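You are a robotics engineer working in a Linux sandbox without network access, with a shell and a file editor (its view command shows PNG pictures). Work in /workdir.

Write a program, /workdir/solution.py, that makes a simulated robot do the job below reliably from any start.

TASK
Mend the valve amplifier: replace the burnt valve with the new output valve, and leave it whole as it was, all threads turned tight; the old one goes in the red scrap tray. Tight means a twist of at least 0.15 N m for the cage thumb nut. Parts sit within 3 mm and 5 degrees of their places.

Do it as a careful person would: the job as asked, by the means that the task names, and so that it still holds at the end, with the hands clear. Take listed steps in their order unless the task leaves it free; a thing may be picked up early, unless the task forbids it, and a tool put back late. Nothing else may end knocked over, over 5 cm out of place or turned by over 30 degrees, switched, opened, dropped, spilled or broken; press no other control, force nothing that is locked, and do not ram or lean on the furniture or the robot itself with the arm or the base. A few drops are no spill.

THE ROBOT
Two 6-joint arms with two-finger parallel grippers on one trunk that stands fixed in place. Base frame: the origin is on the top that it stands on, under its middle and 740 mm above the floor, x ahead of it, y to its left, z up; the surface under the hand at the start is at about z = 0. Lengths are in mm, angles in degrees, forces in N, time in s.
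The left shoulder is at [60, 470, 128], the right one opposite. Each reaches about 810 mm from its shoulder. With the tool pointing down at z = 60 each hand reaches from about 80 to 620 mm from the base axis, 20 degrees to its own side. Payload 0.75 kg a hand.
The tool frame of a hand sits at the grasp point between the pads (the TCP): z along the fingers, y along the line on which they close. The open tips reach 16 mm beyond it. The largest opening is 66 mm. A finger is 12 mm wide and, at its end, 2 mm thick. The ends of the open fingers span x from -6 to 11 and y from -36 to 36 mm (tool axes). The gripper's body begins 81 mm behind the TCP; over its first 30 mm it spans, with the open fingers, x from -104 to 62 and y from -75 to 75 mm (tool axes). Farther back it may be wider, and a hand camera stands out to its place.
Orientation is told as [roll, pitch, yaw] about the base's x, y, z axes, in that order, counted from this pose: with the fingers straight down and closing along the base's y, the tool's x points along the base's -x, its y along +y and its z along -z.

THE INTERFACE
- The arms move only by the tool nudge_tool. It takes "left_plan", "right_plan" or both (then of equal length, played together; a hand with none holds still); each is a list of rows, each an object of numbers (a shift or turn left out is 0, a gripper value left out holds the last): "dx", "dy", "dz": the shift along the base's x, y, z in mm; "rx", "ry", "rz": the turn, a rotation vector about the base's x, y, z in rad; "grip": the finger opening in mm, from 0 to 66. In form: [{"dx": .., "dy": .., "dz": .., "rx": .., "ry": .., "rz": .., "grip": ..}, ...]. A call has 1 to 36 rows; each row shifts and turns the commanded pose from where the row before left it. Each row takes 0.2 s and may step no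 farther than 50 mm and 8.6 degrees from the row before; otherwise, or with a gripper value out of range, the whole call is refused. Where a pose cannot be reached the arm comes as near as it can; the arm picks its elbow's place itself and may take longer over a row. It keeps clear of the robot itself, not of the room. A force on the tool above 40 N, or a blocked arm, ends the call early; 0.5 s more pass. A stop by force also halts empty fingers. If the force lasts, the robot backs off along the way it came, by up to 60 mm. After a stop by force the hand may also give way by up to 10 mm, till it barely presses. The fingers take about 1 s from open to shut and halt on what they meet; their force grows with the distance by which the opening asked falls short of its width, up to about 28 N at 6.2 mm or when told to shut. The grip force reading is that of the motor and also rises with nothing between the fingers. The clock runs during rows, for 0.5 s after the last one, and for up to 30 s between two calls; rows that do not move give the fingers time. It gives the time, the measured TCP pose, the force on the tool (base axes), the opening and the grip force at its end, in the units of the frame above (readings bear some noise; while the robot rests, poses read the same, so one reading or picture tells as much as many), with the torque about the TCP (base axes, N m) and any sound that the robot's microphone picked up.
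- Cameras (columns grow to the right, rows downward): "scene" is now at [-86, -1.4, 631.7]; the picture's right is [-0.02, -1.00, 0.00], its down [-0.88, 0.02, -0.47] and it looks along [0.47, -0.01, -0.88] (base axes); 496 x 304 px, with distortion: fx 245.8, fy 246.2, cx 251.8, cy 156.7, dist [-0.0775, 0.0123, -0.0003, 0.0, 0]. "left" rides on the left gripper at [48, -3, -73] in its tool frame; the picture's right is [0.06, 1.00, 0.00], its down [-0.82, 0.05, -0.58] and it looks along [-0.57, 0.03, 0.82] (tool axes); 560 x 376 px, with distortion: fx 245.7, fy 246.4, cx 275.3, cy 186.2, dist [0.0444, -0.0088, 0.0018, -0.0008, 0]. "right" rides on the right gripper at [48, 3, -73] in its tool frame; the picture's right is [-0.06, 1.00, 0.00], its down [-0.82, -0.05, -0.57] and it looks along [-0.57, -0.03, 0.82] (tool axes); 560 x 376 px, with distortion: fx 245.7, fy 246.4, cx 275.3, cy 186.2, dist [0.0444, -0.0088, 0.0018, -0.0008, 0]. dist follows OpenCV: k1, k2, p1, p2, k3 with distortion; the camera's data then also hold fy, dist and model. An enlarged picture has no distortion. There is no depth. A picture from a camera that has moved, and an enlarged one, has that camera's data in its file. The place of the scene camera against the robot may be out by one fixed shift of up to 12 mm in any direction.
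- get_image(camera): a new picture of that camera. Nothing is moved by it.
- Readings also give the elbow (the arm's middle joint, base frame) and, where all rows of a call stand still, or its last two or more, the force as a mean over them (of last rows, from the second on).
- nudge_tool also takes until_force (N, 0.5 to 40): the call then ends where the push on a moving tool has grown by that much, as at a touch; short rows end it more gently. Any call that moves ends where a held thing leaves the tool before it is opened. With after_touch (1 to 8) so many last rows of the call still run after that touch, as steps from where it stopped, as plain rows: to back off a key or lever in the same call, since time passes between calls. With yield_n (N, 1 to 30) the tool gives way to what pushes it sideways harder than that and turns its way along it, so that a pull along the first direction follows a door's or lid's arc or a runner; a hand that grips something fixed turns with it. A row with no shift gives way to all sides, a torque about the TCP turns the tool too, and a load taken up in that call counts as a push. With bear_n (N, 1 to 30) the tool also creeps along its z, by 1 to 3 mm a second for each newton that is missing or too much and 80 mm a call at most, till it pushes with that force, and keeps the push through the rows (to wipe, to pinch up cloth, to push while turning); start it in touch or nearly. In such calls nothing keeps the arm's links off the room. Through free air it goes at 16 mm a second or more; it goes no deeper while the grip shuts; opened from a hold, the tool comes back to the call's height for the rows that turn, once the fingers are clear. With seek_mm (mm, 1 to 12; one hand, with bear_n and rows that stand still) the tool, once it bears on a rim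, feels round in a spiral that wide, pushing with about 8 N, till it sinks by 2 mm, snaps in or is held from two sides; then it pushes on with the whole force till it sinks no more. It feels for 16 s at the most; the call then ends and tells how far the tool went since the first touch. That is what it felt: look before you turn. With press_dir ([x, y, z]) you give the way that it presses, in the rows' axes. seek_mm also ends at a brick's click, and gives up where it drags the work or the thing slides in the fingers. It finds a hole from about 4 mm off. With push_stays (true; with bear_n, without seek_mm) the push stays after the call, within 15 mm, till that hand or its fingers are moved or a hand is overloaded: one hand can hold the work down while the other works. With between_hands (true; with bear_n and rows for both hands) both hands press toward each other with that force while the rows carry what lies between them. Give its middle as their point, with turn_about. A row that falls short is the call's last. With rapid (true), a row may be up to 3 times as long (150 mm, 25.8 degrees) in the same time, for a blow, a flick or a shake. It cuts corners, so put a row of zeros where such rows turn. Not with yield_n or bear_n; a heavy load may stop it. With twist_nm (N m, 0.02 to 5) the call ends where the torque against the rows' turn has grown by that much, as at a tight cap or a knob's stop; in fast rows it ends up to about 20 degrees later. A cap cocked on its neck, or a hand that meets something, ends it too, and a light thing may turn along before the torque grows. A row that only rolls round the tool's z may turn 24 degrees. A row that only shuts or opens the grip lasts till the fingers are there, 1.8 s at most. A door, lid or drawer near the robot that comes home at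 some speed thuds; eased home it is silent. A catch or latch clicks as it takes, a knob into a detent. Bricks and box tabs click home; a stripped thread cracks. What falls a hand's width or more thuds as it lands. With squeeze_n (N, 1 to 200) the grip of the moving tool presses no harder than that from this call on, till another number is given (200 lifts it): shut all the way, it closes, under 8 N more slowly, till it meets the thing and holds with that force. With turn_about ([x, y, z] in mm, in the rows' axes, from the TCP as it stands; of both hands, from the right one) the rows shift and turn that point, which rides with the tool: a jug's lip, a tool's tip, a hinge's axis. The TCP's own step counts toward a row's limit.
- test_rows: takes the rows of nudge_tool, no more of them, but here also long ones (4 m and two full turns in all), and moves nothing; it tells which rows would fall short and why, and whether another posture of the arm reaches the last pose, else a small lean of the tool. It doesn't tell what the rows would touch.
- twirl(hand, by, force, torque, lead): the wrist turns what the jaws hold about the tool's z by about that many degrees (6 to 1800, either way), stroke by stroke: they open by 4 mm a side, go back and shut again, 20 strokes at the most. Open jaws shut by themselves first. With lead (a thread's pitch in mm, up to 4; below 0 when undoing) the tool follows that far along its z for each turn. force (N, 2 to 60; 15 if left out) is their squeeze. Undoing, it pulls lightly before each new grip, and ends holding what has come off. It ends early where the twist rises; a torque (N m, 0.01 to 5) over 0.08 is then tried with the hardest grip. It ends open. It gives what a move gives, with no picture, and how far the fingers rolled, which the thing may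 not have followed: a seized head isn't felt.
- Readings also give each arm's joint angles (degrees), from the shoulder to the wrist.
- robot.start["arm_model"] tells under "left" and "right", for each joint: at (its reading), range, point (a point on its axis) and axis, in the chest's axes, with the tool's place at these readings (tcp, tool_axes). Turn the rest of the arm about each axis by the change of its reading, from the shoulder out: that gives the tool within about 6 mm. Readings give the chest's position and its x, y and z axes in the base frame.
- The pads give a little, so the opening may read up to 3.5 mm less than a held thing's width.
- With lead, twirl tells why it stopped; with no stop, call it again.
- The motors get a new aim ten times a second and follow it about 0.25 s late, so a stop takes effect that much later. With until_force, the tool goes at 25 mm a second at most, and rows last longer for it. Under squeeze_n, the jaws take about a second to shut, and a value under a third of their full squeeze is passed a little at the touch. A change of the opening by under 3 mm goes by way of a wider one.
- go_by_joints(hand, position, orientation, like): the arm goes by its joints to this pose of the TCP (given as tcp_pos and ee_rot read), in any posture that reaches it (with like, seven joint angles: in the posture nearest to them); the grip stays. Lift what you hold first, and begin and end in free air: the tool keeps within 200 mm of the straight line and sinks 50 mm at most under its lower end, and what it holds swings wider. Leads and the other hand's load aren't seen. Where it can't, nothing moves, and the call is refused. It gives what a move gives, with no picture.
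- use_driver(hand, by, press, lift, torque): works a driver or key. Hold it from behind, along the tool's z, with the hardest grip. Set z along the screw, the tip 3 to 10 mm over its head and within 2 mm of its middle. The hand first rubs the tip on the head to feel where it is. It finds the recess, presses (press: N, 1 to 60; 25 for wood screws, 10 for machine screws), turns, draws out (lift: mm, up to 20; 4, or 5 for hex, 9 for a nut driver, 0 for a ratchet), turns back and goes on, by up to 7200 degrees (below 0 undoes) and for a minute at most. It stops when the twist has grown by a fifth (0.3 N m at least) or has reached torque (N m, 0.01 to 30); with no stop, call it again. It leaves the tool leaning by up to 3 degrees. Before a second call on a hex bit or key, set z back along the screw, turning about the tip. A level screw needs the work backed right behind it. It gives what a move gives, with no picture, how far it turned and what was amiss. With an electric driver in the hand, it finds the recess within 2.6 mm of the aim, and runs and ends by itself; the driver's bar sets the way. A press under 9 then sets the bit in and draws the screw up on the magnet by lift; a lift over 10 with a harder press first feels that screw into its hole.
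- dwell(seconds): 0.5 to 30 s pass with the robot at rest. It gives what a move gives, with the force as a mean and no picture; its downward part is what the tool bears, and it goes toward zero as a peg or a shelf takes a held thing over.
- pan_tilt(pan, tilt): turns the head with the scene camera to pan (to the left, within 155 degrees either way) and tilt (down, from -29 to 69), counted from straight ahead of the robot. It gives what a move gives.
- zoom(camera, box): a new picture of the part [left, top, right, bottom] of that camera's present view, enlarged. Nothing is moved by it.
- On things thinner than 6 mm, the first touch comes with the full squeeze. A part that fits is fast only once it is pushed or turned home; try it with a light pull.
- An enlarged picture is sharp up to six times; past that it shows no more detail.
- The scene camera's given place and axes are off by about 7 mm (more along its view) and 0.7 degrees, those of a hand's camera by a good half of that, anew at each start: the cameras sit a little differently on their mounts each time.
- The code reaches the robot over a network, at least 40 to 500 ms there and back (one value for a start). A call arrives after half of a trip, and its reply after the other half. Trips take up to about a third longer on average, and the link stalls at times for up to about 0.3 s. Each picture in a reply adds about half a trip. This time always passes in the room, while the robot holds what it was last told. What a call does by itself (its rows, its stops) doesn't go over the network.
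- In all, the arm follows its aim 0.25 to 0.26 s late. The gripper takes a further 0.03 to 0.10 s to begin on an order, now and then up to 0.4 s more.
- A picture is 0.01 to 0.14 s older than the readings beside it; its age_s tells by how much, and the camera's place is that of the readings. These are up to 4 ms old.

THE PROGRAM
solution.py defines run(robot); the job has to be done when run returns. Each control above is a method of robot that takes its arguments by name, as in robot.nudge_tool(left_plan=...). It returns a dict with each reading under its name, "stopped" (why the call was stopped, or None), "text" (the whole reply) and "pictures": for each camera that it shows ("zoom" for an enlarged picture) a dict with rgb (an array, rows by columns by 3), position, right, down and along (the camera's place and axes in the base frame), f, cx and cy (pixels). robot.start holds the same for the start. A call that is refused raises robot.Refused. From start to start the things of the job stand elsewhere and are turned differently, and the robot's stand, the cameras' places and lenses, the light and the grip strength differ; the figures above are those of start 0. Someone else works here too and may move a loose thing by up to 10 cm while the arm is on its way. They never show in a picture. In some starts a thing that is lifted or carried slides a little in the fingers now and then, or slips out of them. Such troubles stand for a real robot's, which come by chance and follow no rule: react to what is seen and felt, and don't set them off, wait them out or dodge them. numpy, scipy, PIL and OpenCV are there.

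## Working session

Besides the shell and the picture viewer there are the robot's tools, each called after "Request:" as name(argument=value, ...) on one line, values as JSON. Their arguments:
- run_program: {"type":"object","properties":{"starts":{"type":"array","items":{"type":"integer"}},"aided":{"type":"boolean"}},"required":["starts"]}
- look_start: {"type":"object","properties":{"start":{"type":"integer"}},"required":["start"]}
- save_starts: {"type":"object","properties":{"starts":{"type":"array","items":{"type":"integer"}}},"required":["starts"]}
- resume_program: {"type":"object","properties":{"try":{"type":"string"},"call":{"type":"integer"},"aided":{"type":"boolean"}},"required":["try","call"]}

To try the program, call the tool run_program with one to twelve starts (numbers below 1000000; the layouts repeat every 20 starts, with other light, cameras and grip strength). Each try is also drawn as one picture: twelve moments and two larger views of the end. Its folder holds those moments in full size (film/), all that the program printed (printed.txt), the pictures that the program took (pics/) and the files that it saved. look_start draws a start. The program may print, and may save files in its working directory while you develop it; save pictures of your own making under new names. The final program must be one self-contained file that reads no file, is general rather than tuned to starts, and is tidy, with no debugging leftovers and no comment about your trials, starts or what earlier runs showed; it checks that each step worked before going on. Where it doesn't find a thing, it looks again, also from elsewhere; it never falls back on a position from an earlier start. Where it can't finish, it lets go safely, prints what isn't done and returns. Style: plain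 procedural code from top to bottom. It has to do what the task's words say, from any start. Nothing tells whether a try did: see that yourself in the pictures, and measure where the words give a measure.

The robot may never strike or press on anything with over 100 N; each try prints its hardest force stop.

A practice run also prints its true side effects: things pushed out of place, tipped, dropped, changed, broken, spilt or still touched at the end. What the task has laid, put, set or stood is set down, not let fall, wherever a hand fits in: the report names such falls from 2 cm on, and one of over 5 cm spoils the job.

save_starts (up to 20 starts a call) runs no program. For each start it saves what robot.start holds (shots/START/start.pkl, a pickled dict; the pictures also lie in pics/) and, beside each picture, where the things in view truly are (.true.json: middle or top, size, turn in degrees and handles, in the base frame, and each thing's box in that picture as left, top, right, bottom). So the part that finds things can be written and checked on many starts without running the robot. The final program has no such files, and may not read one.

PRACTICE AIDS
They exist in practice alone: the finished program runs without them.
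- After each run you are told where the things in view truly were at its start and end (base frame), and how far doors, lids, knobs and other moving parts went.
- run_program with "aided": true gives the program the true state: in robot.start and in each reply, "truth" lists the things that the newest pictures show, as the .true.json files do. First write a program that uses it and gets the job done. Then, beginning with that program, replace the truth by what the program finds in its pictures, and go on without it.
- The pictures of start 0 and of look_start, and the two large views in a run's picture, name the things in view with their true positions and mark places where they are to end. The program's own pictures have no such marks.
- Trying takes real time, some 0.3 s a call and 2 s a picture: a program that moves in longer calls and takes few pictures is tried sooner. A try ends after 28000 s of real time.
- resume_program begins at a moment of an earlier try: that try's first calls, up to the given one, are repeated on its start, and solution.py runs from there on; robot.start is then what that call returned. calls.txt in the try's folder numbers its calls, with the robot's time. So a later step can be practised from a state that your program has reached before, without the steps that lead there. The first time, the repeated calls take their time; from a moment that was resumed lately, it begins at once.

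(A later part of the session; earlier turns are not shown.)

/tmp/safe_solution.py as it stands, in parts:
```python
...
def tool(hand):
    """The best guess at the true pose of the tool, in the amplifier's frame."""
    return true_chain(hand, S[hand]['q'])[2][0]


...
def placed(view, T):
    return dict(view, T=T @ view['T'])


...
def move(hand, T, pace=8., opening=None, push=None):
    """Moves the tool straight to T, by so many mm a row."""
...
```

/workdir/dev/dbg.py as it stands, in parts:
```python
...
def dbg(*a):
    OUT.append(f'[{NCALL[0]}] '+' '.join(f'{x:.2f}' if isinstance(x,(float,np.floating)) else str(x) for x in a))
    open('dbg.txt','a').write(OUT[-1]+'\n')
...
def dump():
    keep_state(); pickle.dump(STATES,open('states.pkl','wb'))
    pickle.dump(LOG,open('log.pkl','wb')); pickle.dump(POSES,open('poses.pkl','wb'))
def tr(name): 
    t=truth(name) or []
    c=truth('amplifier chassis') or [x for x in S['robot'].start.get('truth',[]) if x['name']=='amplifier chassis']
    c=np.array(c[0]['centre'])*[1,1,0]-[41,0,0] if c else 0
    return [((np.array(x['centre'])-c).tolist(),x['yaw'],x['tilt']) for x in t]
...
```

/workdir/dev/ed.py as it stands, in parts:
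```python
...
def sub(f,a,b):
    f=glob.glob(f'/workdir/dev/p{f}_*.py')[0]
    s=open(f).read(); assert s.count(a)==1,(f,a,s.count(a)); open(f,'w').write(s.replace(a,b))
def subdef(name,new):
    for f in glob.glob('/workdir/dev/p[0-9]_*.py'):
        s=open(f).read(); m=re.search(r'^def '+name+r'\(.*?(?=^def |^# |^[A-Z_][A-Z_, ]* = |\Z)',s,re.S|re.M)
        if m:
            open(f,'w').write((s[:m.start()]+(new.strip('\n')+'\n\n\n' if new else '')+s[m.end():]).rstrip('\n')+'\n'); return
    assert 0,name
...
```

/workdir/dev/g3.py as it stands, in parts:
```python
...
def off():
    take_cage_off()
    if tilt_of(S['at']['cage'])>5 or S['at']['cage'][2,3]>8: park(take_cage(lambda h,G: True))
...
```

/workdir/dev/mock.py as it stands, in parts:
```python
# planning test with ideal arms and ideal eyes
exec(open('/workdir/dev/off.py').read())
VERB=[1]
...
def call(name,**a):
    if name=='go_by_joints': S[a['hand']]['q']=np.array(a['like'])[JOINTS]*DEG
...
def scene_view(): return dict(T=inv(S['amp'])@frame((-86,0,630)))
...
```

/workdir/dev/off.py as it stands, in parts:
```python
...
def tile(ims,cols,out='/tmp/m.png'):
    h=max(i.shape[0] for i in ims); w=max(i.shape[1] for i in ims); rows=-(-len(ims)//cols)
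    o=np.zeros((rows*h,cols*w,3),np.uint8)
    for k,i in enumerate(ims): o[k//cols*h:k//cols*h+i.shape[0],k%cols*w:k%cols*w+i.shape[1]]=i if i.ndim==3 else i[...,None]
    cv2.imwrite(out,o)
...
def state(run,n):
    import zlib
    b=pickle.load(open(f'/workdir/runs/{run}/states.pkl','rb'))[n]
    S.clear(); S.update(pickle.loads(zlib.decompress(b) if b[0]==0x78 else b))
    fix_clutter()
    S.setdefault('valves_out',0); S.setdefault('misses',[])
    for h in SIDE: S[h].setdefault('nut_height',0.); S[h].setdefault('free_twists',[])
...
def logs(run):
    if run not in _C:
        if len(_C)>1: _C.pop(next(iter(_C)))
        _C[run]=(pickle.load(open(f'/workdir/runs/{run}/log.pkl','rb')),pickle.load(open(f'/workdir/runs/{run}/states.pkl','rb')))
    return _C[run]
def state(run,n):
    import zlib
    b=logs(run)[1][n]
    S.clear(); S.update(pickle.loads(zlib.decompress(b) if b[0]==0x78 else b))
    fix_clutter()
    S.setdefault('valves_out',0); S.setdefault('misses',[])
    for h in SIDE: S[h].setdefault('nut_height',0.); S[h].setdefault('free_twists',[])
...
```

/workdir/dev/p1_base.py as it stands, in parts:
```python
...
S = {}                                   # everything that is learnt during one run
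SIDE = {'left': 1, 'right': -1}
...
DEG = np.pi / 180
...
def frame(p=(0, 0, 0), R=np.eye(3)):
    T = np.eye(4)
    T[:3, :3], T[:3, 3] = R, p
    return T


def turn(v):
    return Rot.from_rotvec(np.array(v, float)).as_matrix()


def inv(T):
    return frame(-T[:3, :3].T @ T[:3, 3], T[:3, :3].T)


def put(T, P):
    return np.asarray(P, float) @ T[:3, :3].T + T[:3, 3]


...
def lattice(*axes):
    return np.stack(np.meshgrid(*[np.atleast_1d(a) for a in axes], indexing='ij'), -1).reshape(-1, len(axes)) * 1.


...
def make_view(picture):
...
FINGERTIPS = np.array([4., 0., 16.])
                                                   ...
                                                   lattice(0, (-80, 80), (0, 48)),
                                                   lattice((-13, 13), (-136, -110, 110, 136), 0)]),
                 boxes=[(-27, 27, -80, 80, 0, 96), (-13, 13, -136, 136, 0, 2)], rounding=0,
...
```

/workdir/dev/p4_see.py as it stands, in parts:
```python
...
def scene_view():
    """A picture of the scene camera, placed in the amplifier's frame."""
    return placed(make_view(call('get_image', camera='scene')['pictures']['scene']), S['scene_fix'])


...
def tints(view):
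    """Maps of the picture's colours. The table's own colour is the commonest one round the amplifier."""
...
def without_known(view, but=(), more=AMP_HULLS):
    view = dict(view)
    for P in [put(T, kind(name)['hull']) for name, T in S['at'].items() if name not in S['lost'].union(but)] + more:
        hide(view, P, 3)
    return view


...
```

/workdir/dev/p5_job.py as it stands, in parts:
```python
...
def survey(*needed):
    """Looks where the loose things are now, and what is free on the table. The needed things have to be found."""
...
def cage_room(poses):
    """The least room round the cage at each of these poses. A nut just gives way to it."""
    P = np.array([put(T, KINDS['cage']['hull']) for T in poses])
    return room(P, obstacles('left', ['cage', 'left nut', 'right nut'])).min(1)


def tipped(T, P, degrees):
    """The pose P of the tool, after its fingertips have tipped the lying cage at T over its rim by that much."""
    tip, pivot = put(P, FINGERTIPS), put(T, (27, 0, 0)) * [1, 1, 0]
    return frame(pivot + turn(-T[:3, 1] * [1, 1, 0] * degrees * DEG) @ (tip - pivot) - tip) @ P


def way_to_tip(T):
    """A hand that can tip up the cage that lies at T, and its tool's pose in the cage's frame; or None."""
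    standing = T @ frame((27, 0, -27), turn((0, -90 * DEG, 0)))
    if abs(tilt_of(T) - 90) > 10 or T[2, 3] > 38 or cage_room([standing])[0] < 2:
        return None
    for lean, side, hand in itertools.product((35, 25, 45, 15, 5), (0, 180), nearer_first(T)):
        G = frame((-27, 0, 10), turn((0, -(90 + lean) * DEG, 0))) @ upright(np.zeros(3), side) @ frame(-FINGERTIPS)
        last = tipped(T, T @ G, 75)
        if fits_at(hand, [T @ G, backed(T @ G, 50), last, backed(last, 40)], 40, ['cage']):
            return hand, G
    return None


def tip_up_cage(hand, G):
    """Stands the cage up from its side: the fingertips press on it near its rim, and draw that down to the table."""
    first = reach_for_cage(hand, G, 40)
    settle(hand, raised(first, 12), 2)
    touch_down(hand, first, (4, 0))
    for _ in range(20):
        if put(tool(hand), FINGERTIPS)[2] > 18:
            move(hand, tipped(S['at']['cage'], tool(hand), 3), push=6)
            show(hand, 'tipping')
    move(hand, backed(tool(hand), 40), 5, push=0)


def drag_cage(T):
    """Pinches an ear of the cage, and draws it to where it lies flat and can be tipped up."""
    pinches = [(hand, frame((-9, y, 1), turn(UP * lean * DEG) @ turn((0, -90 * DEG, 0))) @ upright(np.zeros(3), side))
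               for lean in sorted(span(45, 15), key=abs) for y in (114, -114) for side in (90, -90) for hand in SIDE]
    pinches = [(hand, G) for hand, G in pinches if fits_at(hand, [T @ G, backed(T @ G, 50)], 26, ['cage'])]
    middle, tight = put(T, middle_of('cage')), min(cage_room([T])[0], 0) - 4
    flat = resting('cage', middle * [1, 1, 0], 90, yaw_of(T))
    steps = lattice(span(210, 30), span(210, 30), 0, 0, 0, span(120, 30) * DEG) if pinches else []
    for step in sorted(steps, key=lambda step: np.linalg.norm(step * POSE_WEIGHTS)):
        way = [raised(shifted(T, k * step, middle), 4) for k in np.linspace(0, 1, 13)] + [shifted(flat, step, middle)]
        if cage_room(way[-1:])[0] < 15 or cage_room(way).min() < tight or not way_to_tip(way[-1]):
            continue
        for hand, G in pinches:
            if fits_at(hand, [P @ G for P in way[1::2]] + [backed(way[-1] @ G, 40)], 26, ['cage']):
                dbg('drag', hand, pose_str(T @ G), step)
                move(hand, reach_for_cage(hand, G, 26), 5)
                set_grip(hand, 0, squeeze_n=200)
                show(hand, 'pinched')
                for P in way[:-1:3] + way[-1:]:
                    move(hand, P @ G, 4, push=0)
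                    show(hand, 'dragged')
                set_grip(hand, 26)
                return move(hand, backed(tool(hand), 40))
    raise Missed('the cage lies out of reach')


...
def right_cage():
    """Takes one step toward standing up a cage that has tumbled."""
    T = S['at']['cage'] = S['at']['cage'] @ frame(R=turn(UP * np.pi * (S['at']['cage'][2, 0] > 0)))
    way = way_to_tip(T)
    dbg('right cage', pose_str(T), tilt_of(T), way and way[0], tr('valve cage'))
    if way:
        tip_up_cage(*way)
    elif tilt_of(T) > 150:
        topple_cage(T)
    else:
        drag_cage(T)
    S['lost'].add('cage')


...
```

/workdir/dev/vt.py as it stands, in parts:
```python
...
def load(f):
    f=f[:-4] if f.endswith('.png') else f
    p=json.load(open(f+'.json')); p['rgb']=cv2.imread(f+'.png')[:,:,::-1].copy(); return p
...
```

```bash
cd /workdir; cat mk.py; cat dev/ed.py; python3 - <<'E'
import glob; exec(open('/workdir/dev/ed.py').read())
subdef('tipped','''def tipped(T, P, degrees):
    """The pose P of the tool, after its fingertips have tipped the lying cage at T over its rim by that much.
    They draw nearer to the rim as they go, so that they stay pressed against the cage."""
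    tip, pivot = put(P, FINGERTIPS), put(T, (27, 0, 0)) * [1, 1, 0]
    lever = turn(-T[:3, 1] * [1, 1, 0] * degrees * DEG) @ (tip - pivot) * (1 - (degrees / 180) ** 2)
    return frame(pivot + lever - tip) @ P
''')
sub(5,'''    for _ in range(20):
        if put(tool(hand), FINGERTIPS)[2] > 18:
            move(hand, tipped(S['at']['cage'], tool(hand), 3), push=6)
            show(hand, 'tipping')
''','''    pressing = tool(hand)
    for degrees in range(0, 85, 4):
        move(hand, tipped(S['at']['cage'], pressing, degrees), 30, push=10)
        show(hand, 'tipping')
''')
E
cat > dev/h7.py <<'E'
_show=show
def show(h,tag=''):
    if tag=='tipping':
        scene_view(); r=S['now']; dbg(tag,put(tool(h),FINGERTIPS),'F',r[h+'_force'],tr('valve cage'))
    else: _show(h,tag)
def body():
    right_cage()
    survey('cage'); dbg(tr('valve cage'))
E
./mk.py dev/h7.py 038_start400 231; grep -n "^231\|^ *231" runs/038_start400/calls.txt | cut -c1-150
```

```text
#!/usr/bin/env python3
"""mk.py script [try call]: builds a development solution.py"""
import sys,pickle,base64,os,glob
parts=[open(f).read() for f in sorted(glob.glob('dev/p[0-9]_*.py'))+['dev/dbg.py']]
parts.append(open(sys.argv[1]).read())
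if len(sys.argv)>2:
    d='runs/'+sys.argv[2]; n=int(sys.argv[3])
    blob=pickle.load(open(d+'/states.pkl','rb'))[n]
    parts.append(f'RESUME=({n},{base64.b64encode(blob)!r})\n')
parts.append('def run(robot):\n    devrun(robot,body)\n')
open('solution.py','w').write('\n'.join(parts))
compile(open('solution.py').read(),'solution.py','exec')
import re
def sub(f,a,b):
    f=glob.glob(f'/workdir/dev/p{f}_*.py')[0]
    s=open(f).read(); assert s.count(a)==1,(f,a,s.count(a)); open(f,'w').write(s.replace(a,b))
def subdef(name,new):
    for f in glob.glob('/workdir/dev/p[0-9]_*.py'):
        s=open(f).read(); m=re.search(r'^def '+name+r'\(.*?(?=^def |^# |^[A-Z_][A-Z_, ]* = |\Z)',s,re.S|re.M)
        if m:
            open(f,'w').write((s[:m.start()]+(new.strip('\n')+'\n\n\n' if new else '')+s[m.end():]).rstrip('\n')+'\n'); return
    assert 0,name
import glob
231:231 829.9 s nudge_tool
```

Request:
resume_program(try="038_start400", call=231, aided=true)

```text
start 400: the program ran to its end; ended at 992 s after 76 calls; force stops 0; side effects: none; picture: runs/039_start400/film.png
truly, at the start (base frame, mm): valve cage middle [252.0, 50.0, 104.0], turned -90.0 degrees; output valve middle [252.0, 104.0, 100.0], turned -90.0 degrees; output valve middle [135.0, -181.0, 43.0], turned 143.0 degrees; rectifier valve middle [252.0, -4.0, 100.0], turned -90.0 degrees; cage thumb nut middle [252.0, 172.0, 68.0], turned -90.0 degrees; cage thumb nut middle [252.0, -72.0, 68.0], turned -90.0 degrees; burnt valve middle [252.0, 50.0, 100.0], turned -90.0 degrees; red scrap tray top [345.0, -225.0, 4.0], turned -90.0 degrees; amplifier chassis middle [293.0, 50.0, 62.0], turned -90.0 degrees; scrap tray middle [345.0, -225.0, 17.0], turned -90.0 degrees; valve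 holder middle [235.0, -270.0, 10.0], turned 0.0 degrees; leaflet middle [595.0, 81.0, 133.0], turned -95.0 degrees
truly, at the end (base frame, mm): valve cage middle [112.0, 258.0, 27.0], turned 10.0 degrees; output valve middle [252.0, 104.0, 100.0], turned -90.0 degrees; output valve middle [135.0, -181.0, 43.0], turned 143.0 degrees; rectifier valve middle [252.0, -4.0, 100.0], turned -90.0 degrees; cage thumb nut middle [229.0, 263.0, 10.0], turned -53.0 degrees; cage thumb nut middle [228.0, -137.0, 10.0], turned 148.0 degrees; burnt valve middle [252.0, 50.0, 100.0], turned -90.0 degrees; red scrap tray top [345.0, -225.0, 4.0], turned -90.0 degrees; valve holder middle [235.0, -270.0, 10.0], turned 0.0 degrees; scrap tray middle [345.0, -225.0, 17.0], turned -90.0 degrees; amplifier chassis middle [293.0, 50.0, 62.0], turned -90.0 degrees
```

```bash
cd /workdir; grep -E "tipping|touched|sight cage|TROUBLE|MISSED" runs/039_start400/dbg.txt | cut -c1-200
```

```text
[233] sight cage score 0.65 n 80 x [-4.21 -6.06  2.85] [-0.62  0.16  0.46]
[237] touched left 0 [ 0.15 -0.2  -3.9  -0.06 -0.12  0.21] [1.1, -5.6, 14.4]
[239] tipping [-133.1   173.     58.73] F [1.9, 0.0, 14.4] [([-139.0, 210.0, 27.0], 9.0, 89)]
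[241] tipping [-132.31  167.79   58.87] F [-0.2, 7.2, 14.4] [([-138.0, 207.0, 32.0], 9.0, 84)]
[243] tipping [-131.28  162.43   58.52] F [0.7, 4.4, 16.0] [([-138.0, 204.0, 36.0], 9.0, 78)]
[245] tipping [-130.48  156.78   57.39] F [-0.1, 3.6, 13.6] [([-137.0, 199.0, 41.0], 9.0, 72)]
[247] tipping [-129.69  151.54   56.19] F [1.5, 1.5, 11.8] [([-137.0, 195.0, 44.0], 9.0, 66)]
[249] tipping [-129.21  147.43   54.49] F [1.0, 2.1, 10.7] [([-136.0, 191.0, 47.0], 9.0, 61)]
[251] tipping [-128.42  143.98   52.71] F [1.0, 1.9, 8.7] [([-136.0, 188.0, 49.0], 9.0, 57)]
[253] tipping [-127.88  140.42   51.76] F [1.1, 2.0, 8.9] [([-135.0, 185.0, 50.0], 9.0, 53)]
[255] tipping [-127.43  137.61   50.65] F [1.1, 1.6, 9.9] [([-135.0, 182.0, 52.0], 9.0, 50)]
[257] tipping [-127.68  132.91   46.01] F [1.0, 1.5, 3.7] [([-141.0, 212.0, 29.0], 10.0, 88)]
[259] tipping [-129.36  133.19   41.15] F [-0.8, 7.1, 0.8] [([-140.0, 208.0, 27.0], 10.0, 90)]
[261] tipping [-129.03  131.53   38.08] F [-1.0, 7.3, 1.3] [([-140.0, 208.0, 27.0], 10.0, 90)]
[263] tipping [-128.29  127.72   35.5 ] F [-1.9, 7.0, 0.5] [([-140.0, 208.0, 27.0], 10.0, 90)]
[265] tipping [-128.18  125.27   32.3 ] F [-0.8, 6.9, 0.5] [([-140.0, 208.0, 27.0], 10.0, 90)]
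[267] tipping [-128.09  123.16   28.64] F [-0.3, 6.5, 1.2] [([-140.0, 208.0, 27.0], 10.0, 90)]
[269] tipping [-127.67  120.92   28.02] F [-1.1, 5.0, 1.5] [([-140.0, 208.0, 27.0], 10.0, 90)]
[271] tipping [-127.22  120.28   22.51] F [-2.8, 7.7, 1.0] [([-140.0, 208.0, 27.0], 10.0, 90)]
[273] tipping [-126.69  118.62   20.75] F [-0.9, 7.3, 0.7] [([-140.0, 208.0, 27.0], 10.0, 90)]
[275] tipping [-126.61  117.69   15.65] F [-1.6, 4.6, 2.0] [([-140.0, 208.0, 27.0], 10.0, 90)]
[277] tipping [-126.48  116.7    14.04] F [-0.8, 6.8, 0.9] [([-140.0, 208.0, 27.0], 10.0, 90)]
[279] tipping [-126.28  115.23    8.6 ] F [0.0, 3.0, 1.3] [([-140.0, 208.0, 27.0], 10.0, 90)]
[281] tipping [-126.26  115.14    8.5 ] F [-0.2, 1.3, 1.3] [([-140.0, 208.0, 27.0], 10.0, 90)]
```

```bash
cd /workdir; cat > dev/h7.py <<'E'
_show=show
def show(h,tag=''):
    if tag=='tipping':
        call('get_image',camera=h); r=S['now']; dbg(tag,put(tool(h),FINGERTIPS),'F',r[h+'_force'],tr('valve cage'))
    else: _show(h,tag)
def body():
    right_cage()
    scene_view(); dbg('tipping end',tr('valve cage'))
E
./mk.py dev/h7.py 038_start400 231
```

```text
(no output)
```

Request:
resume_program(try="038_start400", call=231, aided=true)

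```text
start 400: the program ran to its end; ended at 883 s after 52 calls; force stops 0; side effects: none; picture: runs/040_start400/film.png
truly, at the start (base frame, mm): valve cage middle [252.0, 50.0, 104.0], turned -90.0 degrees; output valve middle [252.0, 104.0, 100.0], turned -90.0 degrees; output valve middle [135.0, -181.0, 43.0], turned 143.0 degrees; rectifier valve middle [252.0, -4.0, 100.0], turned -90.0 degrees; cage thumb nut middle [252.0, 172.0, 68.0], turned -90.0 degrees; cage thumb nut middle [252.0, -72.0, 68.0], turned -90.0 degrees; burnt valve middle [252.0, 50.0, 100.0], turned -90.0 degrees; red scrap tray top [345.0, -225.0, 4.0], turned -90.0 degrees; amplifier chassis middle [293.0, 50.0, 62.0], turned -90.0 degrees; scrap tray middle [345.0, -225.0, 17.0], turned -90.0 degrees; valve holder middle [235.0, -270.0, 10.0], turned 0.0 degrees; leaflet middle [595.0, 81.0, 133.0], turned -95.0 degrees
truly, at the end (base frame, mm): valve cage middle [110.0, 262.0, 27.0], turned 10.0 degrees; output valve middle [252.0, 104.0, 100.0], turned -90.0 degrees; output valve middle [135.0, -181.0, 43.0], turned 143.0 degrees; rectifier valve middle [252.0, -4.0, 100.0], turned -90.0 degrees; cage thumb nut middle [229.0, 263.0, 10.0], turned -53.0 degrees; cage thumb nut middle [228.0, -137.0, 10.0], turned 148.0 degrees; burnt valve middle [252.0, 50.0, 100.0], turned -90.0 degrees; red scrap tray top [345.0, -225.0, 4.0], turned -90.0 degrees; amplifier chassis middle [293.0, 50.0, 62.0], turned -90.0 degrees; valve holder middle [235.0, -270.0, 10.0], turned 0.0 degrees; scrap tray middle [345.0, -225.0, 17.0], turned -90.0 degrees
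```

```bash
cd /workdir; grep -E "tipping" runs/040_start400/dbg.txt | cut -c1-200 | sed -n 7,13p; ls runs/040_start400/pics | grep png | head -40 | tr '\n' ' '; rm -f /tmp/m.png; python3 - <<'E'
import cv2,glob,numpy as np
fs=sorted(glob.glob('/workdir/runs/040_start400/pics/*left.png'))
print(len(fs))
ims=[cv2.imread(f) for f in fs]
sel=[ims[k] for k in (1,2,8,10,11,12)]
cv2.imwrite('/tmp/m.png',np.vstack([np.hstack(sel[:3]),np.hstack(sel[3:])]))
E
```

```text
[251] tipping [-128.36  143.74   52.71] F [-0.2, 3.0, 8.0] [([-136.0, 188.0, 49.0], 9.0, 57)]
[253] tipping [-127.81  140.79   51.55] F [0.8, 3.7, 9.6] [([-135.0, 185.0, 50.0], 9.0, 54)]
[255] tipping [-127.43  136.68   49.95] F [-0.3, 2.4, 8.2] [([-135.0, 182.0, 52.0], 9.0, 50)]
[257] tipping [-126.65  133.08   48.34] F [1.4, 2.4, 8.9] [([-134.0, 178.0, 53.0], 9.0, 45)]
[259] tipping [-128.71  132.52   41.76] F [-0.1, 5.7, 0.7] [([-142.0, 212.0, 27.0], 10.0, 90)]
[261] tipping [-128.74  130.78   38.26] F [-1.0, 7.6, 0.4] [([-142.0, 212.0, 27.0], 10.0, 90)]
[263] tipping [-128.27  127.51   35.38] F [-1.1, 6.3, 0.9] [([-142.0, 212.0, 27.0], 10.0, 90)]
284_left.png 290_left.png 292_left.png 294_left.png 296_left.png 298_left.png 300_left.png 302_left.png 304_left.png 306_left.png 308_left.png 310_left.png 312_left.png 314_left.png 317_left.png 319_left.png 321_left.png 323_left.png 325_left.png 327_left.png 329_left.png 331_left.png 333_left.png 335_scene.png 23
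```

View /tmp/m.png

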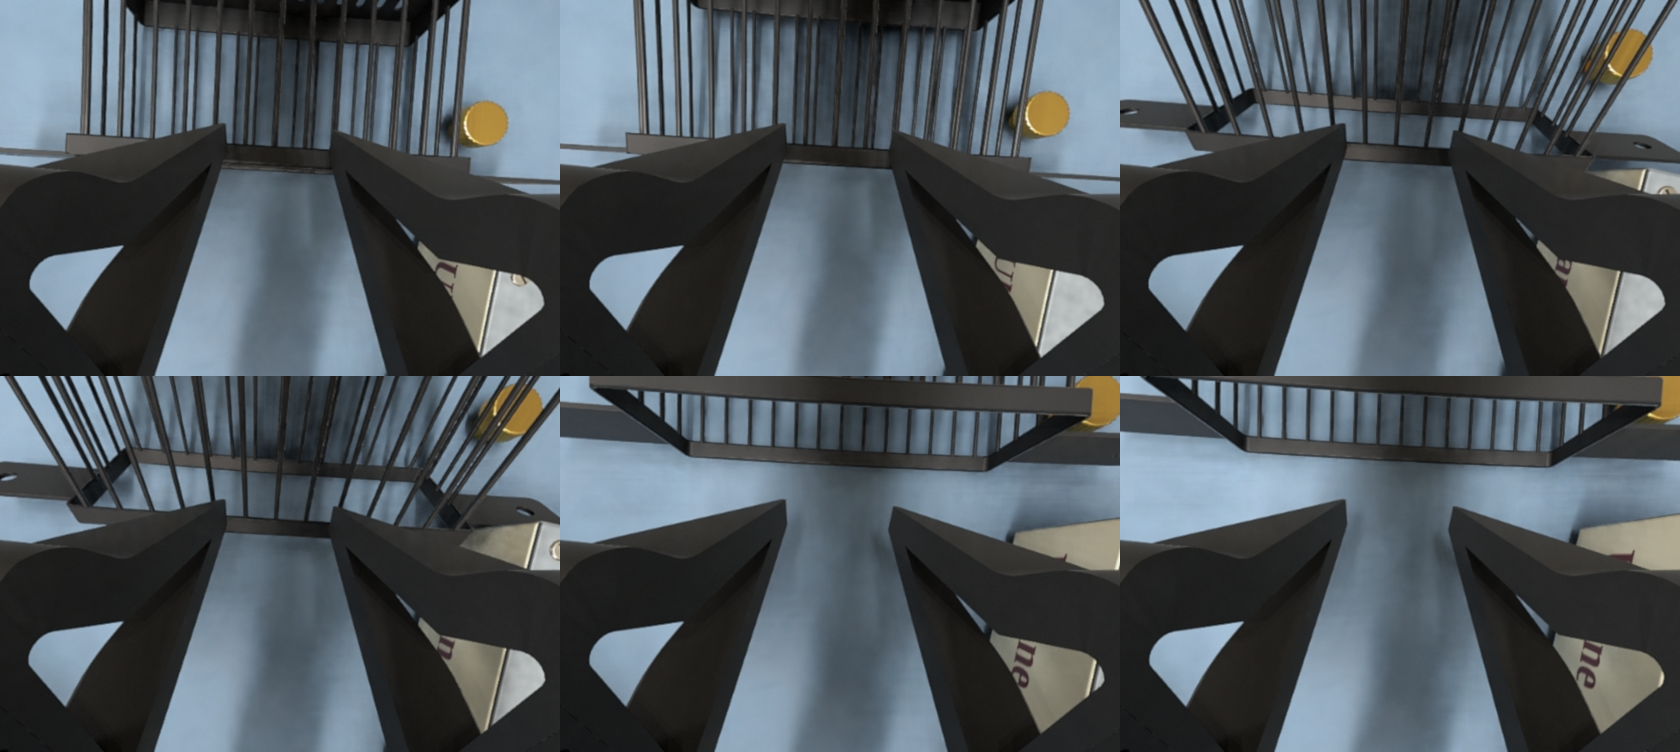

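```bash
cd /workdir; awk '/^\[240\] right cage/,/^\[275\]/' runs/038_start409/dbg.txt | grep -vE " at \[|survey|nut|>> (zoom|get_image)" | cut -c1-220 | head -40
```

```text
[240] right cage [169.45 353.    27.71] tilt [ 1.14 89.41] yaw -0.4 89.42 left [([217.0, 350.0, 27.0], -91.0, 90)]
[240] travel left 0 [[177.0, 352.0, 121.0]] ends [62.87 49.37] 14
[242] bearing left score 0.00 n 0 x [0. 0. 0.] [0. 0. 0.]
[242] sight cage score 0.66 n 160 x [-1.28 -3.37 -0.92] [ 0.06 -0.15  0.17]
[243] settled left 1 1.06 [-0.97 -0.06  0.34  0.19  0.14 -0.18]
[244] settled left 1 1.17 [-0.3   1.03  1.64  0.21  0.13 -0.13]
[246] touched left 0 [-1.9   0.75 -1.8   0.23  0.32  0.1 ] [-0.1, -1.3, 7.4]
[247] tipping left t 585.10 [181.81 348.39  71.93] tilt [ 0.27 -6.45] yaw -0.1 F [7.9, -0.1, 4.0] T [-0.11, 0.09, 0.02] gap 39.70 gf 0.60 q6 13.70
[248] tipping left t 586.20 [180.51 348.69  72.12] tilt [ 0.39 -6.36] yaw 0.1 F [7.8, -0.7, 1.8] T [-0.05, -0.12, -0.04] gap 39.70 gf 0.20 q6 13.90
[249] tipping left t 587.50 [178.22 349.18  72.11] tilt [ 0.42 -6.36] yaw 0.5 F [8.1, -0.1, 3.1] T [-0.07, 0.05, -0.02] gap 39.40 gf 0.00 q6 14.50
[250] tipping left t 588.60 [175.72 349.77  72.21] tilt [ 0.53 -6.36] yaw 0.7 F [5.3, 0.3, 2.6] T [-0.1, -0.14, -0.07] gap 39.60 gf 0.20 q6 14.80
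[251] tipping left t 589.80 [172.62 350.26  71.69] tilt [ 0.55 -6.36] yaw 1.0 F [6.8, -0.4, 2.5] T [-0.04, 0.08, -0.06] gap 39.60 gf 0.10 q6 15.30
[252] tipping left t 591.00 [168.83 350.66  71.46] tilt [ 0.56 -6.27] yaw 1.1 F [5.0, 0.1, 2.6] T [-0.07, -0.12, -0.05] gap 39.60 gf 0.20 q6 15.50
[253] tipping left t 592.30 [164.84 351.56  71.23] tilt [ 0.66 -6.07] yaw 1.1 F [6.2, -0.2, 1.3] T [-0.07, -0.04, -0.06] gap 39.60 gf 0.10 q6 15.70
[254] tipping left t 593.50 [160.95 351.44  70.4 ] tilt [ 0.66 -5.97] yaw 1.2 F [4.1, -0.3, -0.1] T [0.01, -0.01, -0.05] gap 39.60 gf 0.00 q6 16.00
[255] tipping left t 594.60 [156.17 351.64  67.14] tilt [ 0.74 -5.47] yaw 1.0 F [5.7, -1.4, 0.5] T [0.01, 0.07, -0.01] gap 39.60 gf 0.20 q6 16.10
[256] tipping left t 595.80 [150.87 352.26  63.98] tilt [ 0.66 -5.07] yaw 1.2 F [6.4, -1.4, -1.1] T [0.08, 0.05, -0.01] gap 39.60 gf 0.00 q6 16.10
[257] tipping left t 597.00 [145.49 353.06  61.03] tilt [ 0.76 -4.67] yaw 1.4 F [6.5, -0.6, -0.2] T [-0.06, 0.08, -0.06] gap 39.60 gf 0.10 q6 16.60
[258] tipping left t 598.20 [139.9  353.7   57.66] tilt [ 0.58 -4.27] yaw 1.6 F [5.6, -1.7, -1.0] T [0.04, 0.1, 0.01] gap 39.60 gf 0.00 q6 16.60
[259] tipping left t 599.40 [135.71 353.98  54.42] tilt [ 0.77 -3.87] yaw 1.8 F [5.6, -0.2, -1.2] T [-0.02, 0.08, -0.04] gap 39.60 gf 0.10 q6 17.10
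[260] tipping left t 600.60 [131.12 354.5   50.66] tilt [ 0.67 -3.47] yaw 2.0 F [5.8, -1.5, -0.6] T [0.06, 0.05, 0.0] gap 39.60 gf 0.00 q6 17.10
[261] tipping left t 601.80 [127.33 355.09  47.22] tilt [ 0.77 -3.16] yaw 2.1 F [1.5, 0.2, 3.7] T [0.08, 0.09, -0.06] gap 39.60 gf 0.10 q6 17.40
[262] tipping left t 603.00 [123.04 355.91  42.35] tilt [ 0.86 -2.46] yaw 2.1 F [1.1, -0.7, 3.3] T [0.05, 0.06, -0.03] gap 39.60 gf 0.00 q6 17.40
[263] tipping left t 604.20 [119.66 356.51  37.6 ] tilt [ 1.04 -1.86] yaw 2.0 F [1.5, 0.2, 3.2] T [0.06, 0.08, 0.05] gap 39.60 gf 0.00 q6 17.30
[264] tipping left t 605.40 [116.27 357.53  32.25] tilt [ 1.14 -1.26] yaw 1.9 F [2.7, -0.4, 3.0] T [0.0, -0.01, -0.06] gap 39.60 gf 0.10 q6 17.10
[265] travel left 0 [[119.0, 292.0, 260.0]] ends [55.57 61.  ] 14
[272] right cage [167.41 353.27  28.03] tilt [ 2.19 89.51] yaw -1.1 89.53 left [([215.0, 350.0, 27.0], -91.0, 90)]
[272] travel left 0 [[175.0, 352.0, 121.0]] ends [60.56 49.37] 14
[274] bearing left score 0.00 n 0 x [0. 0. 0.] [0. 0. 0.]
[274] sight cage score 0.65 n 159 x [-1.4  -3.06 -1.08] [ 0.04 -0.25  0.13]
[275] settled left 1 1.57 [-1.45  0.48 -0.24 -0.08  0.05 -0.13]
```

```bash
cd /workdir; python3 - <<'E'
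import glob; exec(open('/workdir/dev/ed.py').read())
sub(1,"lattice((-13, 13), (-136, -110, 110, 136), 0)","lattice((-13, 13), (-136, -117, -98, 98, 117, 136), 0)")
sub(5,"def way_to_tip(T):","def way_to_tip(T, margin):")
sub(5,"cage_room([standing])[0] < 2:","cage_room([T, standing]).min() < margin * np.array([0, 1]):") if 0 else None
sub(5,"cage_room([standing])[0] < 2:","cage_room([standing])[0] < margin:")
sub(5,"not way_to_tip(way[-1]):","not way_to_tip(way[-1], 30):")
sub(5,"way = way_to_tip(T)\n","way = way_to_tip(T, 12)\n")
E
for s in 402 407 408; do echo == $s; awk '/DROP/{f=1} f' runs/038_start$s/dbg.txt | grep -E "cage at|right cage|TROUBLE" | cut -c1-150 | head -12; done; echo == 413;  awk '/^\[305\] DROP/{f=1} f' runs/038_start413/dbg.txt | grep -E "cage at|right cage|TROUBLE" | cut -c1-150 | head -12
```

```text
== 402
[111] TROUBLE off the cage slipped out of the fingers 
[124] cage at [-272.  360.    0.] score 0.81 n 164 x [3.19 0.14 1.02] [ 0.82 -1.42 -2.31]
[125] cage at [ 56.04 147.42  56.  ] score 0.30 n 301 x [ 1.21  0.21 -1.46] [0.61 0.12 0.2 ]
[126] cage at [-116.  496.    0.] score 0.62 n 222 x [0.42 0.01 0.09] [-0.37 -0.84  1.27]
[127] cage at [  84. -284.    4.] score 0.33 n 345 x [-1.53  1.37  2.75] [ 1.16 -1.13  0.55]
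[128] cage at [  64. -180.    0.] score 0.48 n 220 x [-1.98 -0.96 -0.56] [0.64 0.54 0.89]
[129] cage at [-252. -516.    0.] score 0.54 n 219 x [-3.02  4.68  6.1 ] [ 2.17 -2.65  4.12]
[130] cage at [-100. -700.    0.] score 0.17 n 174 x [0.47 0.88 1.2 ] [-0.2  -0.43  0.95]
[131] cage at [ 0.  0. 56.] score 0.43 n 187 x [-8.07 20.54  0.26] [ 2.   -5.49  0.85]
[134] cage at [-88. 168.   0.] score 0.61 n 200 x [-0.24 -2.11  6.74] [ 5.45  3.43 -1.1 ]
[135] cage at [ 56.04 147.42  56.  ] score 0.34 n 218 x [ 0.06  0.83 -0.02] [ 0.5  -0.47  0.15]
[136] cage at [-68.  64.   0.] score 0.45 n 226 x [-1.87  0.71  1.62] [-0.45  0.52 -0.77]
== 407
[98] TROUBLE off the cage slipped out of the fingers 
[111] cage at [-240.  464.    0.] score 0.39 n 176 x [ 3.09 -2.27 -0.37] [-0.2   3.42 -2.2 ]
[112] cage at [ 62.95 179.16   0.  ] score 0.48 n 281 x [2.14 2.5  1.89] [ 0.3  -1.54 -0.04]
[113] cage at [  88. -272.    4.] score 0.25 n 298 x [-1.12 -2.02 -0.18] [-1.37  1.12 -0.89]
[114] cage at [-56. 584.   0.] score 0.14 n 299 x [ 0.74  2.26 -1.14] [ 0.57 -0.31 -0.45]
[115] cage at [-216. -416.    0.] score 0.43 n 162 x [ -2.81 -11.09   3.89] [-7.   -4.17 -2.3 ]
[116] cage at [ -60. -600.    0.] score 0.23 n 206 x [ 1.13  2.34 -1.47] [ 1.94 -0.    1.08]
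[117] cage at [ 0.  0. 56.] score 0.40 n 255 x [ 2.15 -0.23 -1.97] [-0.37 -1.28 -0.16]
[120] cage at [-176.  -60.    0.] score 0.19 n 313 x [0.28 2.83 2.39] [-0.33  0.32 -0.44]
[121] cage at [ 62.95 179.16   0.  ] score 0.31 n 242 x [ 1.69 -0.28 -0.21] [ 0.02 -1.91 -0.1 ]
[122] cage at [  68. -148.   56.] score 0.31 n 101 x [ 0.69 -1.63  0.12] [ 3.11 -1.3   1.45]
[123] cage at [ 104. -292.    4.] score 0.34 n 190 x [3.52 5.3  1.34] [-0.91  3.47 -1.79]
== 408
[103] TROUBLE off the cage slipped out of the fingers 
[116] cage at [-264.  392.    0.] score 0.21 n 227 x [ 4.08 -0.23  0.96] [-4.65 -3.75  5.41]
[117] cage at [ 62.73 246.18   0.  ] score 0.34 n 325 x [ 1.85 -0.29  0.26] [-0.96 -0.51  1.54]
[118] cage at [  84. -268.    4.] score 0.32 n 342 x [-2.64  2.13  4.46] [ 1.26 -1.04  0.7 ]
[119] cage at [-160. -400.    0.] score 0.58 n 281 x [1.71 0.7  0.9 ] [-0.94 -1.33 -1.99]
[120] cage at [-252. -452.    0.] score 0.45 n 74 x [-0.34  0.3  -0.47] [1.09 0.01 0.05]
[121] cage at [ 228. -636.    0.] score 0.29 n 190 x [-2.35  0.15 -2.38] [ 2.47 -0.03 -2.53]
[122] cage at [ 0.  0. 56.] score 0.37 n 184 x [-0.19  0.17 -1.12] [-0.35  0.69  1.09]
[128] cage at [-101.89 -495.46    0.  ] score 0.70 n 318 x [-1.56 -1.15  0.48] [ 0.93 -2.69 -0.55]
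[129] cage at [-160. -400.    0.] score 0.58 n 280 x [1.3  0.48 0.68] [-0.94 -1.49 -1.82]
[130] cage at [-252. -452.    0.] score 0.43 n 75 x [-0.32  0.04 -0.57] [0.98 0.22 0.15]
[131] cage at [ 228. -636.    0.] score 0.77 n 291 x [ 0.75  2.02 -0.77] [6.47 0.04 1.05]
== 413
[307] TROUBLE back the cage slipped out of the fingers 
[320] cage at [  84. -272.    4.] score 0.35 n 203 x [ 0.77 30.57 -3.45] [0.39 3.48 1.76]
[321] cage at [32.9  49.91 56.  ] score 0.46 n 323 x [-0.4  -0.17  0.53] [0.07 0.14 0.02]
[322] cage at [228.  16.   0.] score 0.76 n 326 x [-4.67 -2.28 -4.24] [-2.48  4.75  0.26]
[323] cage at [-332.  352.    0.] score 0.21 n 262 x [ 0.19 -0.63  4.72] [ 1.35 -0.42  1.07]
[324] cage at [228. 504.   0.] score 0.31 n 225 x [ 1.29 -0.5   0.28] [ 0.73  0.05 -0.74]
[325] cage at [-148.  488.    0.] score 0.29 n 169 x [ 1.09 -2.69 -1.46] [-0.69  2.3   0.37]
[326] cage at [-308. -504.    0.] score 0.30 n 324 x [ 0.45  9.57 -7.72] [ 3.2  -0.71 -0.1 ]
[327] cage at [ 0.  0. 56.] score 0.49 n 324 x [ 2.06  1.67 -2.89] [0.45 0.39 0.35]
[330] cage at [  68. -148.   56.] score 0.29 n 173 x [-1.62  1.77  0.4 ] [ 0.06  1.44 -0.24]
[331] cage at [32.9  49.91 56.  ] score 0.45 n 200 x [ 0.18 -0.13 -0.19] [ 0.05 -0.65  0.49]
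[332] cage at [  0. 136.  56.] score 0.52 n 176 x [ 0.26 -0.92 -0.35] [-0.15  0.41 -0.38]
```

```bash
cd /workdir; sed -n 70,100p dev/off.py; grep -n "def tints" -A12 dev/p4_see.py; cat > /tmp/mkset.py <<'E'
exec(open('/workdir/dev/off.py').read())
import os
cases=[]
for run in sorted(glob.glob('/workdir/runs/038_*')):
    run=os.path.basename(run); L,St=logs(run); seen=[]
    for n,(name,a,r) in enumerate(L,1):
        if name=='get_image' and a['camera']=='scene':
            t=[x for x in r.get('truth',[]) if x['name']=='valve cage' and 'centre' in x]
            if not t: continue
            state(run,n)
            if 'cage' not in S['lost']: continue
            if any(np.linalg.norm(np.array(t[0]['centre'])-s)<15 for s in seen): continue
            if max(np.linalg.norm(put(S['amp'],tool(h)[:3,3])-(270,340*SIDE[h],260)) for h in SIDE)>40: continue
            seen.append(np.array(t[0]['centre']))
            cases.append(dict(run=run,n=n,S={k:v for k,v in S.items() if k!='robot'},pic=r['pictures']['scene'],truth=t[0]))
            print(run,n,put(inv(S['amp']),t[0]['centre']),t[0]['tilt'],t[0]['yaw'],'fell',S['at']['cage'][:3,3])
pickle.dump(cases,open('/tmp/cases.pkl','wb')); print(t[0])
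E
python3 /tmp/mkset.py
```

```text
    for _,_,r in L[:n][::-1]:
        c=[x for x in r.get('truth',[]) if x['name']=='amplifier chassis']
        if c: break
    c=np.array(c[0]['centre'])*[1,1,0]-[41,0,0]
    return [((np.array(x['centre'])-c).tolist(),x['yaw'],x['tilt']) for x in t]

def fix_clutter():
    c=S['clutter']
    if c is None: return
    c=np.array(c)*1.
    if c.ndim==2:
        c=np.vstack([c,np.zeros((15,c.shape[1]))]); t=np.maximum(np.maximum(190-TABLE[...,0],np.abs(TABLE[...,1])-280),0); c=np.array([c,t])
    S['clutter']=c
52:def tints(view):
53-    """Maps of the picture's colours. The table's own colour is the commonest one round the amplifier."""
54-    rgb = cv2.GaussianBlur(view['rgb'].astype(np.float32), (0, 0), 0.7) + 8
55-    r, g, b = np.moveaxis(rgb, 2, 0)
56-    hue = np.dstack([np.log(r / g), np.log(b / g), np.log(g)])
57-    uv = project(view, lattice(np.arange(-180, 120, 12), span(420, 12), 0))
58-    seen = in_sight(view, uv)
59-    off = hue - np.median(sample(hue, uv[seen] if seen.any() else uv), 0)
60-    table = (np.hypot(off[..., 0], off[..., 1]) < 0.13) & (off[..., 2] > -0.9) & (off[..., 2] < 0.6)
61-    red, glare = (r > 2 * g) & (r > 2 * b) & (g < 1.3 * b), (r > 245) & (g > 215) & (g > b + 30)
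62-    return dict(table=table, tray=red, nut=(g > 1.55 * b) & (r > g) & (r < 1.65 * g) | glare, valve=~(table | red),
63-                dark=~red & (off[..., 2] < -0.6), cage=~table & (off[..., 2] < -0.5))
64-
038_start400 109 [-122.83  151.67   56.  ] 93 10.0 fell [ 25.74  63.4  172.33]
038_start400 198 [-150.2   210.67   27.  ] 90 9.0 fell [-105.38  104.56   59.67]
038_start400 422 [-178.21  213.6    27.  ] 90 14.0 fell [-132.56  158.29   24.24]
038_start402 117 [-49.06 160.08  78.  ] 108 -76.0 fell [ 56.14 146.83 162.79]
038_start403 105 [ 48.18 283.61  77.  ] 13 -88.0 fell [ 50.9  271.78 106.27]
038_start403 166 [ 21.56 241.48  82.  ] 15 -92.0 fell [ 26.88 220.24 164.48]
038_start404 118 [-154.2   169.13   54.  ] 140 -124.0 fell [ 51.69 172.31 177.58]
038_start407 104 [-136.56  211.38   27.  ] 90 -113.0 fell [ 63.47 178.97 171.22]
038_start408 109 [-61.92 223.33  48.  ] 180 -91.0 fell [ 63.56 245.87 142.46]
038_start408 651 [ 87.46 217.99  48.  ] 180 -103.0 fell [  7.31 234.25  93.64]
038_start408 672 [ 18.62 229.05  48.  ] 180 -93.0 fell [ 82.79 235.21  93.48]
038_start408 809 [117.87 219.33  48.  ] 180 -117.0 fell [ 44.34 255.77  96.3 ]
038_start408 844 [ 51.07 243.52  48.  ] 180 -98.0 fell [112.73 238.88  90.19]
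038_start409 110 [117.87 187.67 119.  ] 39 -90.0 fell [107.26 190.39 178.56]
038_start409 201 [186.58 171.45  51.  ] 127 -91.0 fell [102.12 152.54 174.49]
038_start409 235 [218.36 351.39  27.  ] 90 -91.0 fell [148.01 168.34  81.57]
038_start409 368 [183.26 355.58  27.  ] 90 -63.0 fell [163.37 358.37  28.6 ]
038_start409 457 [198.23 350.5   27.  ] 90 -65.0 fell [126.43 325.1   27.11]
038_start409 559 [174.31 343.55  27.  ] 90 -62.0 fell [133.1  318.32  26.58]
038_start409 661 [158.27 335.63  27.  ] 90 -64.0 fell [124.42 317.05  26.3 ]
038_start413 119 [ 11.89 201.97  62.  ] 96 -105.0 fell [ 81.64 220.09 168.8 ]
038_start413 177 [  9.1  291.77  38.  ] 90 -74.0 fell [ 68.77 191.87  67.59]
038_start413 239 [ 58.96 310.17  48.  ] 0 -73.0 fell [ 57.23 301.38  26.11]
038_start413 313 [ 42.86  56.07 140.  ] 68 -78.0 fell [ 33.13  49.73 167.94]
038_start413 538 [ 16.63  75.84 140.  ] 42 -92.0 fell [35.74 49.57 76.68]
038_start415 104 [183.91 198.1   27.  ] 90 -88.0 fell [121.6  196.01 154.99]
038_start417 111 [-108.28  139.61   58.  ] 95 14.0 fell [ 31.65 102.72 175.86]
038_start417 177 [-165.12  169.29   27.  ] 90 13.0 fell [-95.44 108.04  63.02]
038_start417 395 [-151.07  110.13   48.  ] 0 20.0 fell [-153.16  134.48   24.18]
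038_start417 456 [-124.4    84.78   48.  ] 180 91.0 fell [ 34.05 114.36 177.31]
038_start417 506 [-141.41   80.05   48.  ] 180 101.0 fell [-68.37 105.65  91.94]
038_start417 520 [-77.28  89.21  48.  ] 180 94.0 fell [-138.53   95.18   97.06]
038_start417 618 [-80.44  74.21  48.  ] 180 90.0 fell [-145.36   92.29   93.7 ]
038_start417 681 [-158.55   72.24   48.  ] 180 90.0 fell [-82.95  87.94  91.06]
038_start417 748 [-94.68  61.42  48.  ] 180 86.0 fell [-159.27   80.97   92.5 ]
038_start417 810 [-97.89  41.48  48.  ] 180 88.0 fell [-95.6   71.57  95.67]
038_start417 824 [-164.95   37.36   48.  ] 180 99.0 fell [-94.25  57.49  93.71]
{'name': 'valve cage', 'centre': [155.0, 103.0, 48.0], 'size': [272.0, 54.0, 96.0], 'yaw': 101.0, 'tilt': 180, 'foot_top_z': [0.0, 96.0]}
```

```bash
cd /workdir; rm -f /tmp/m.png; cat > /tmp/v1.py <<'E'
exec(open('/workdir/dev/off.py').read())
C=pickle.load(open('/tmp/cases.pkl','rb'))
ims=[]
for k in (0,3,7,8,23,29):
    c=C[k]; S.clear(); S.update(c['S']); v=placed(make_view(c['pic']),S['scene_fix'])
    ims.append(v['rgb'][:,:,::-1]); t=tints(v)
    ims.append(np.dstack([t['cage']*255,t['cage']*255,(t['cage']|without_known(v,['cage'])['hidden'])*255]).astype(np.uint8))
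tile(ims,4)
E
python3 /tmp/v1.py
```

```text
(no output)
```

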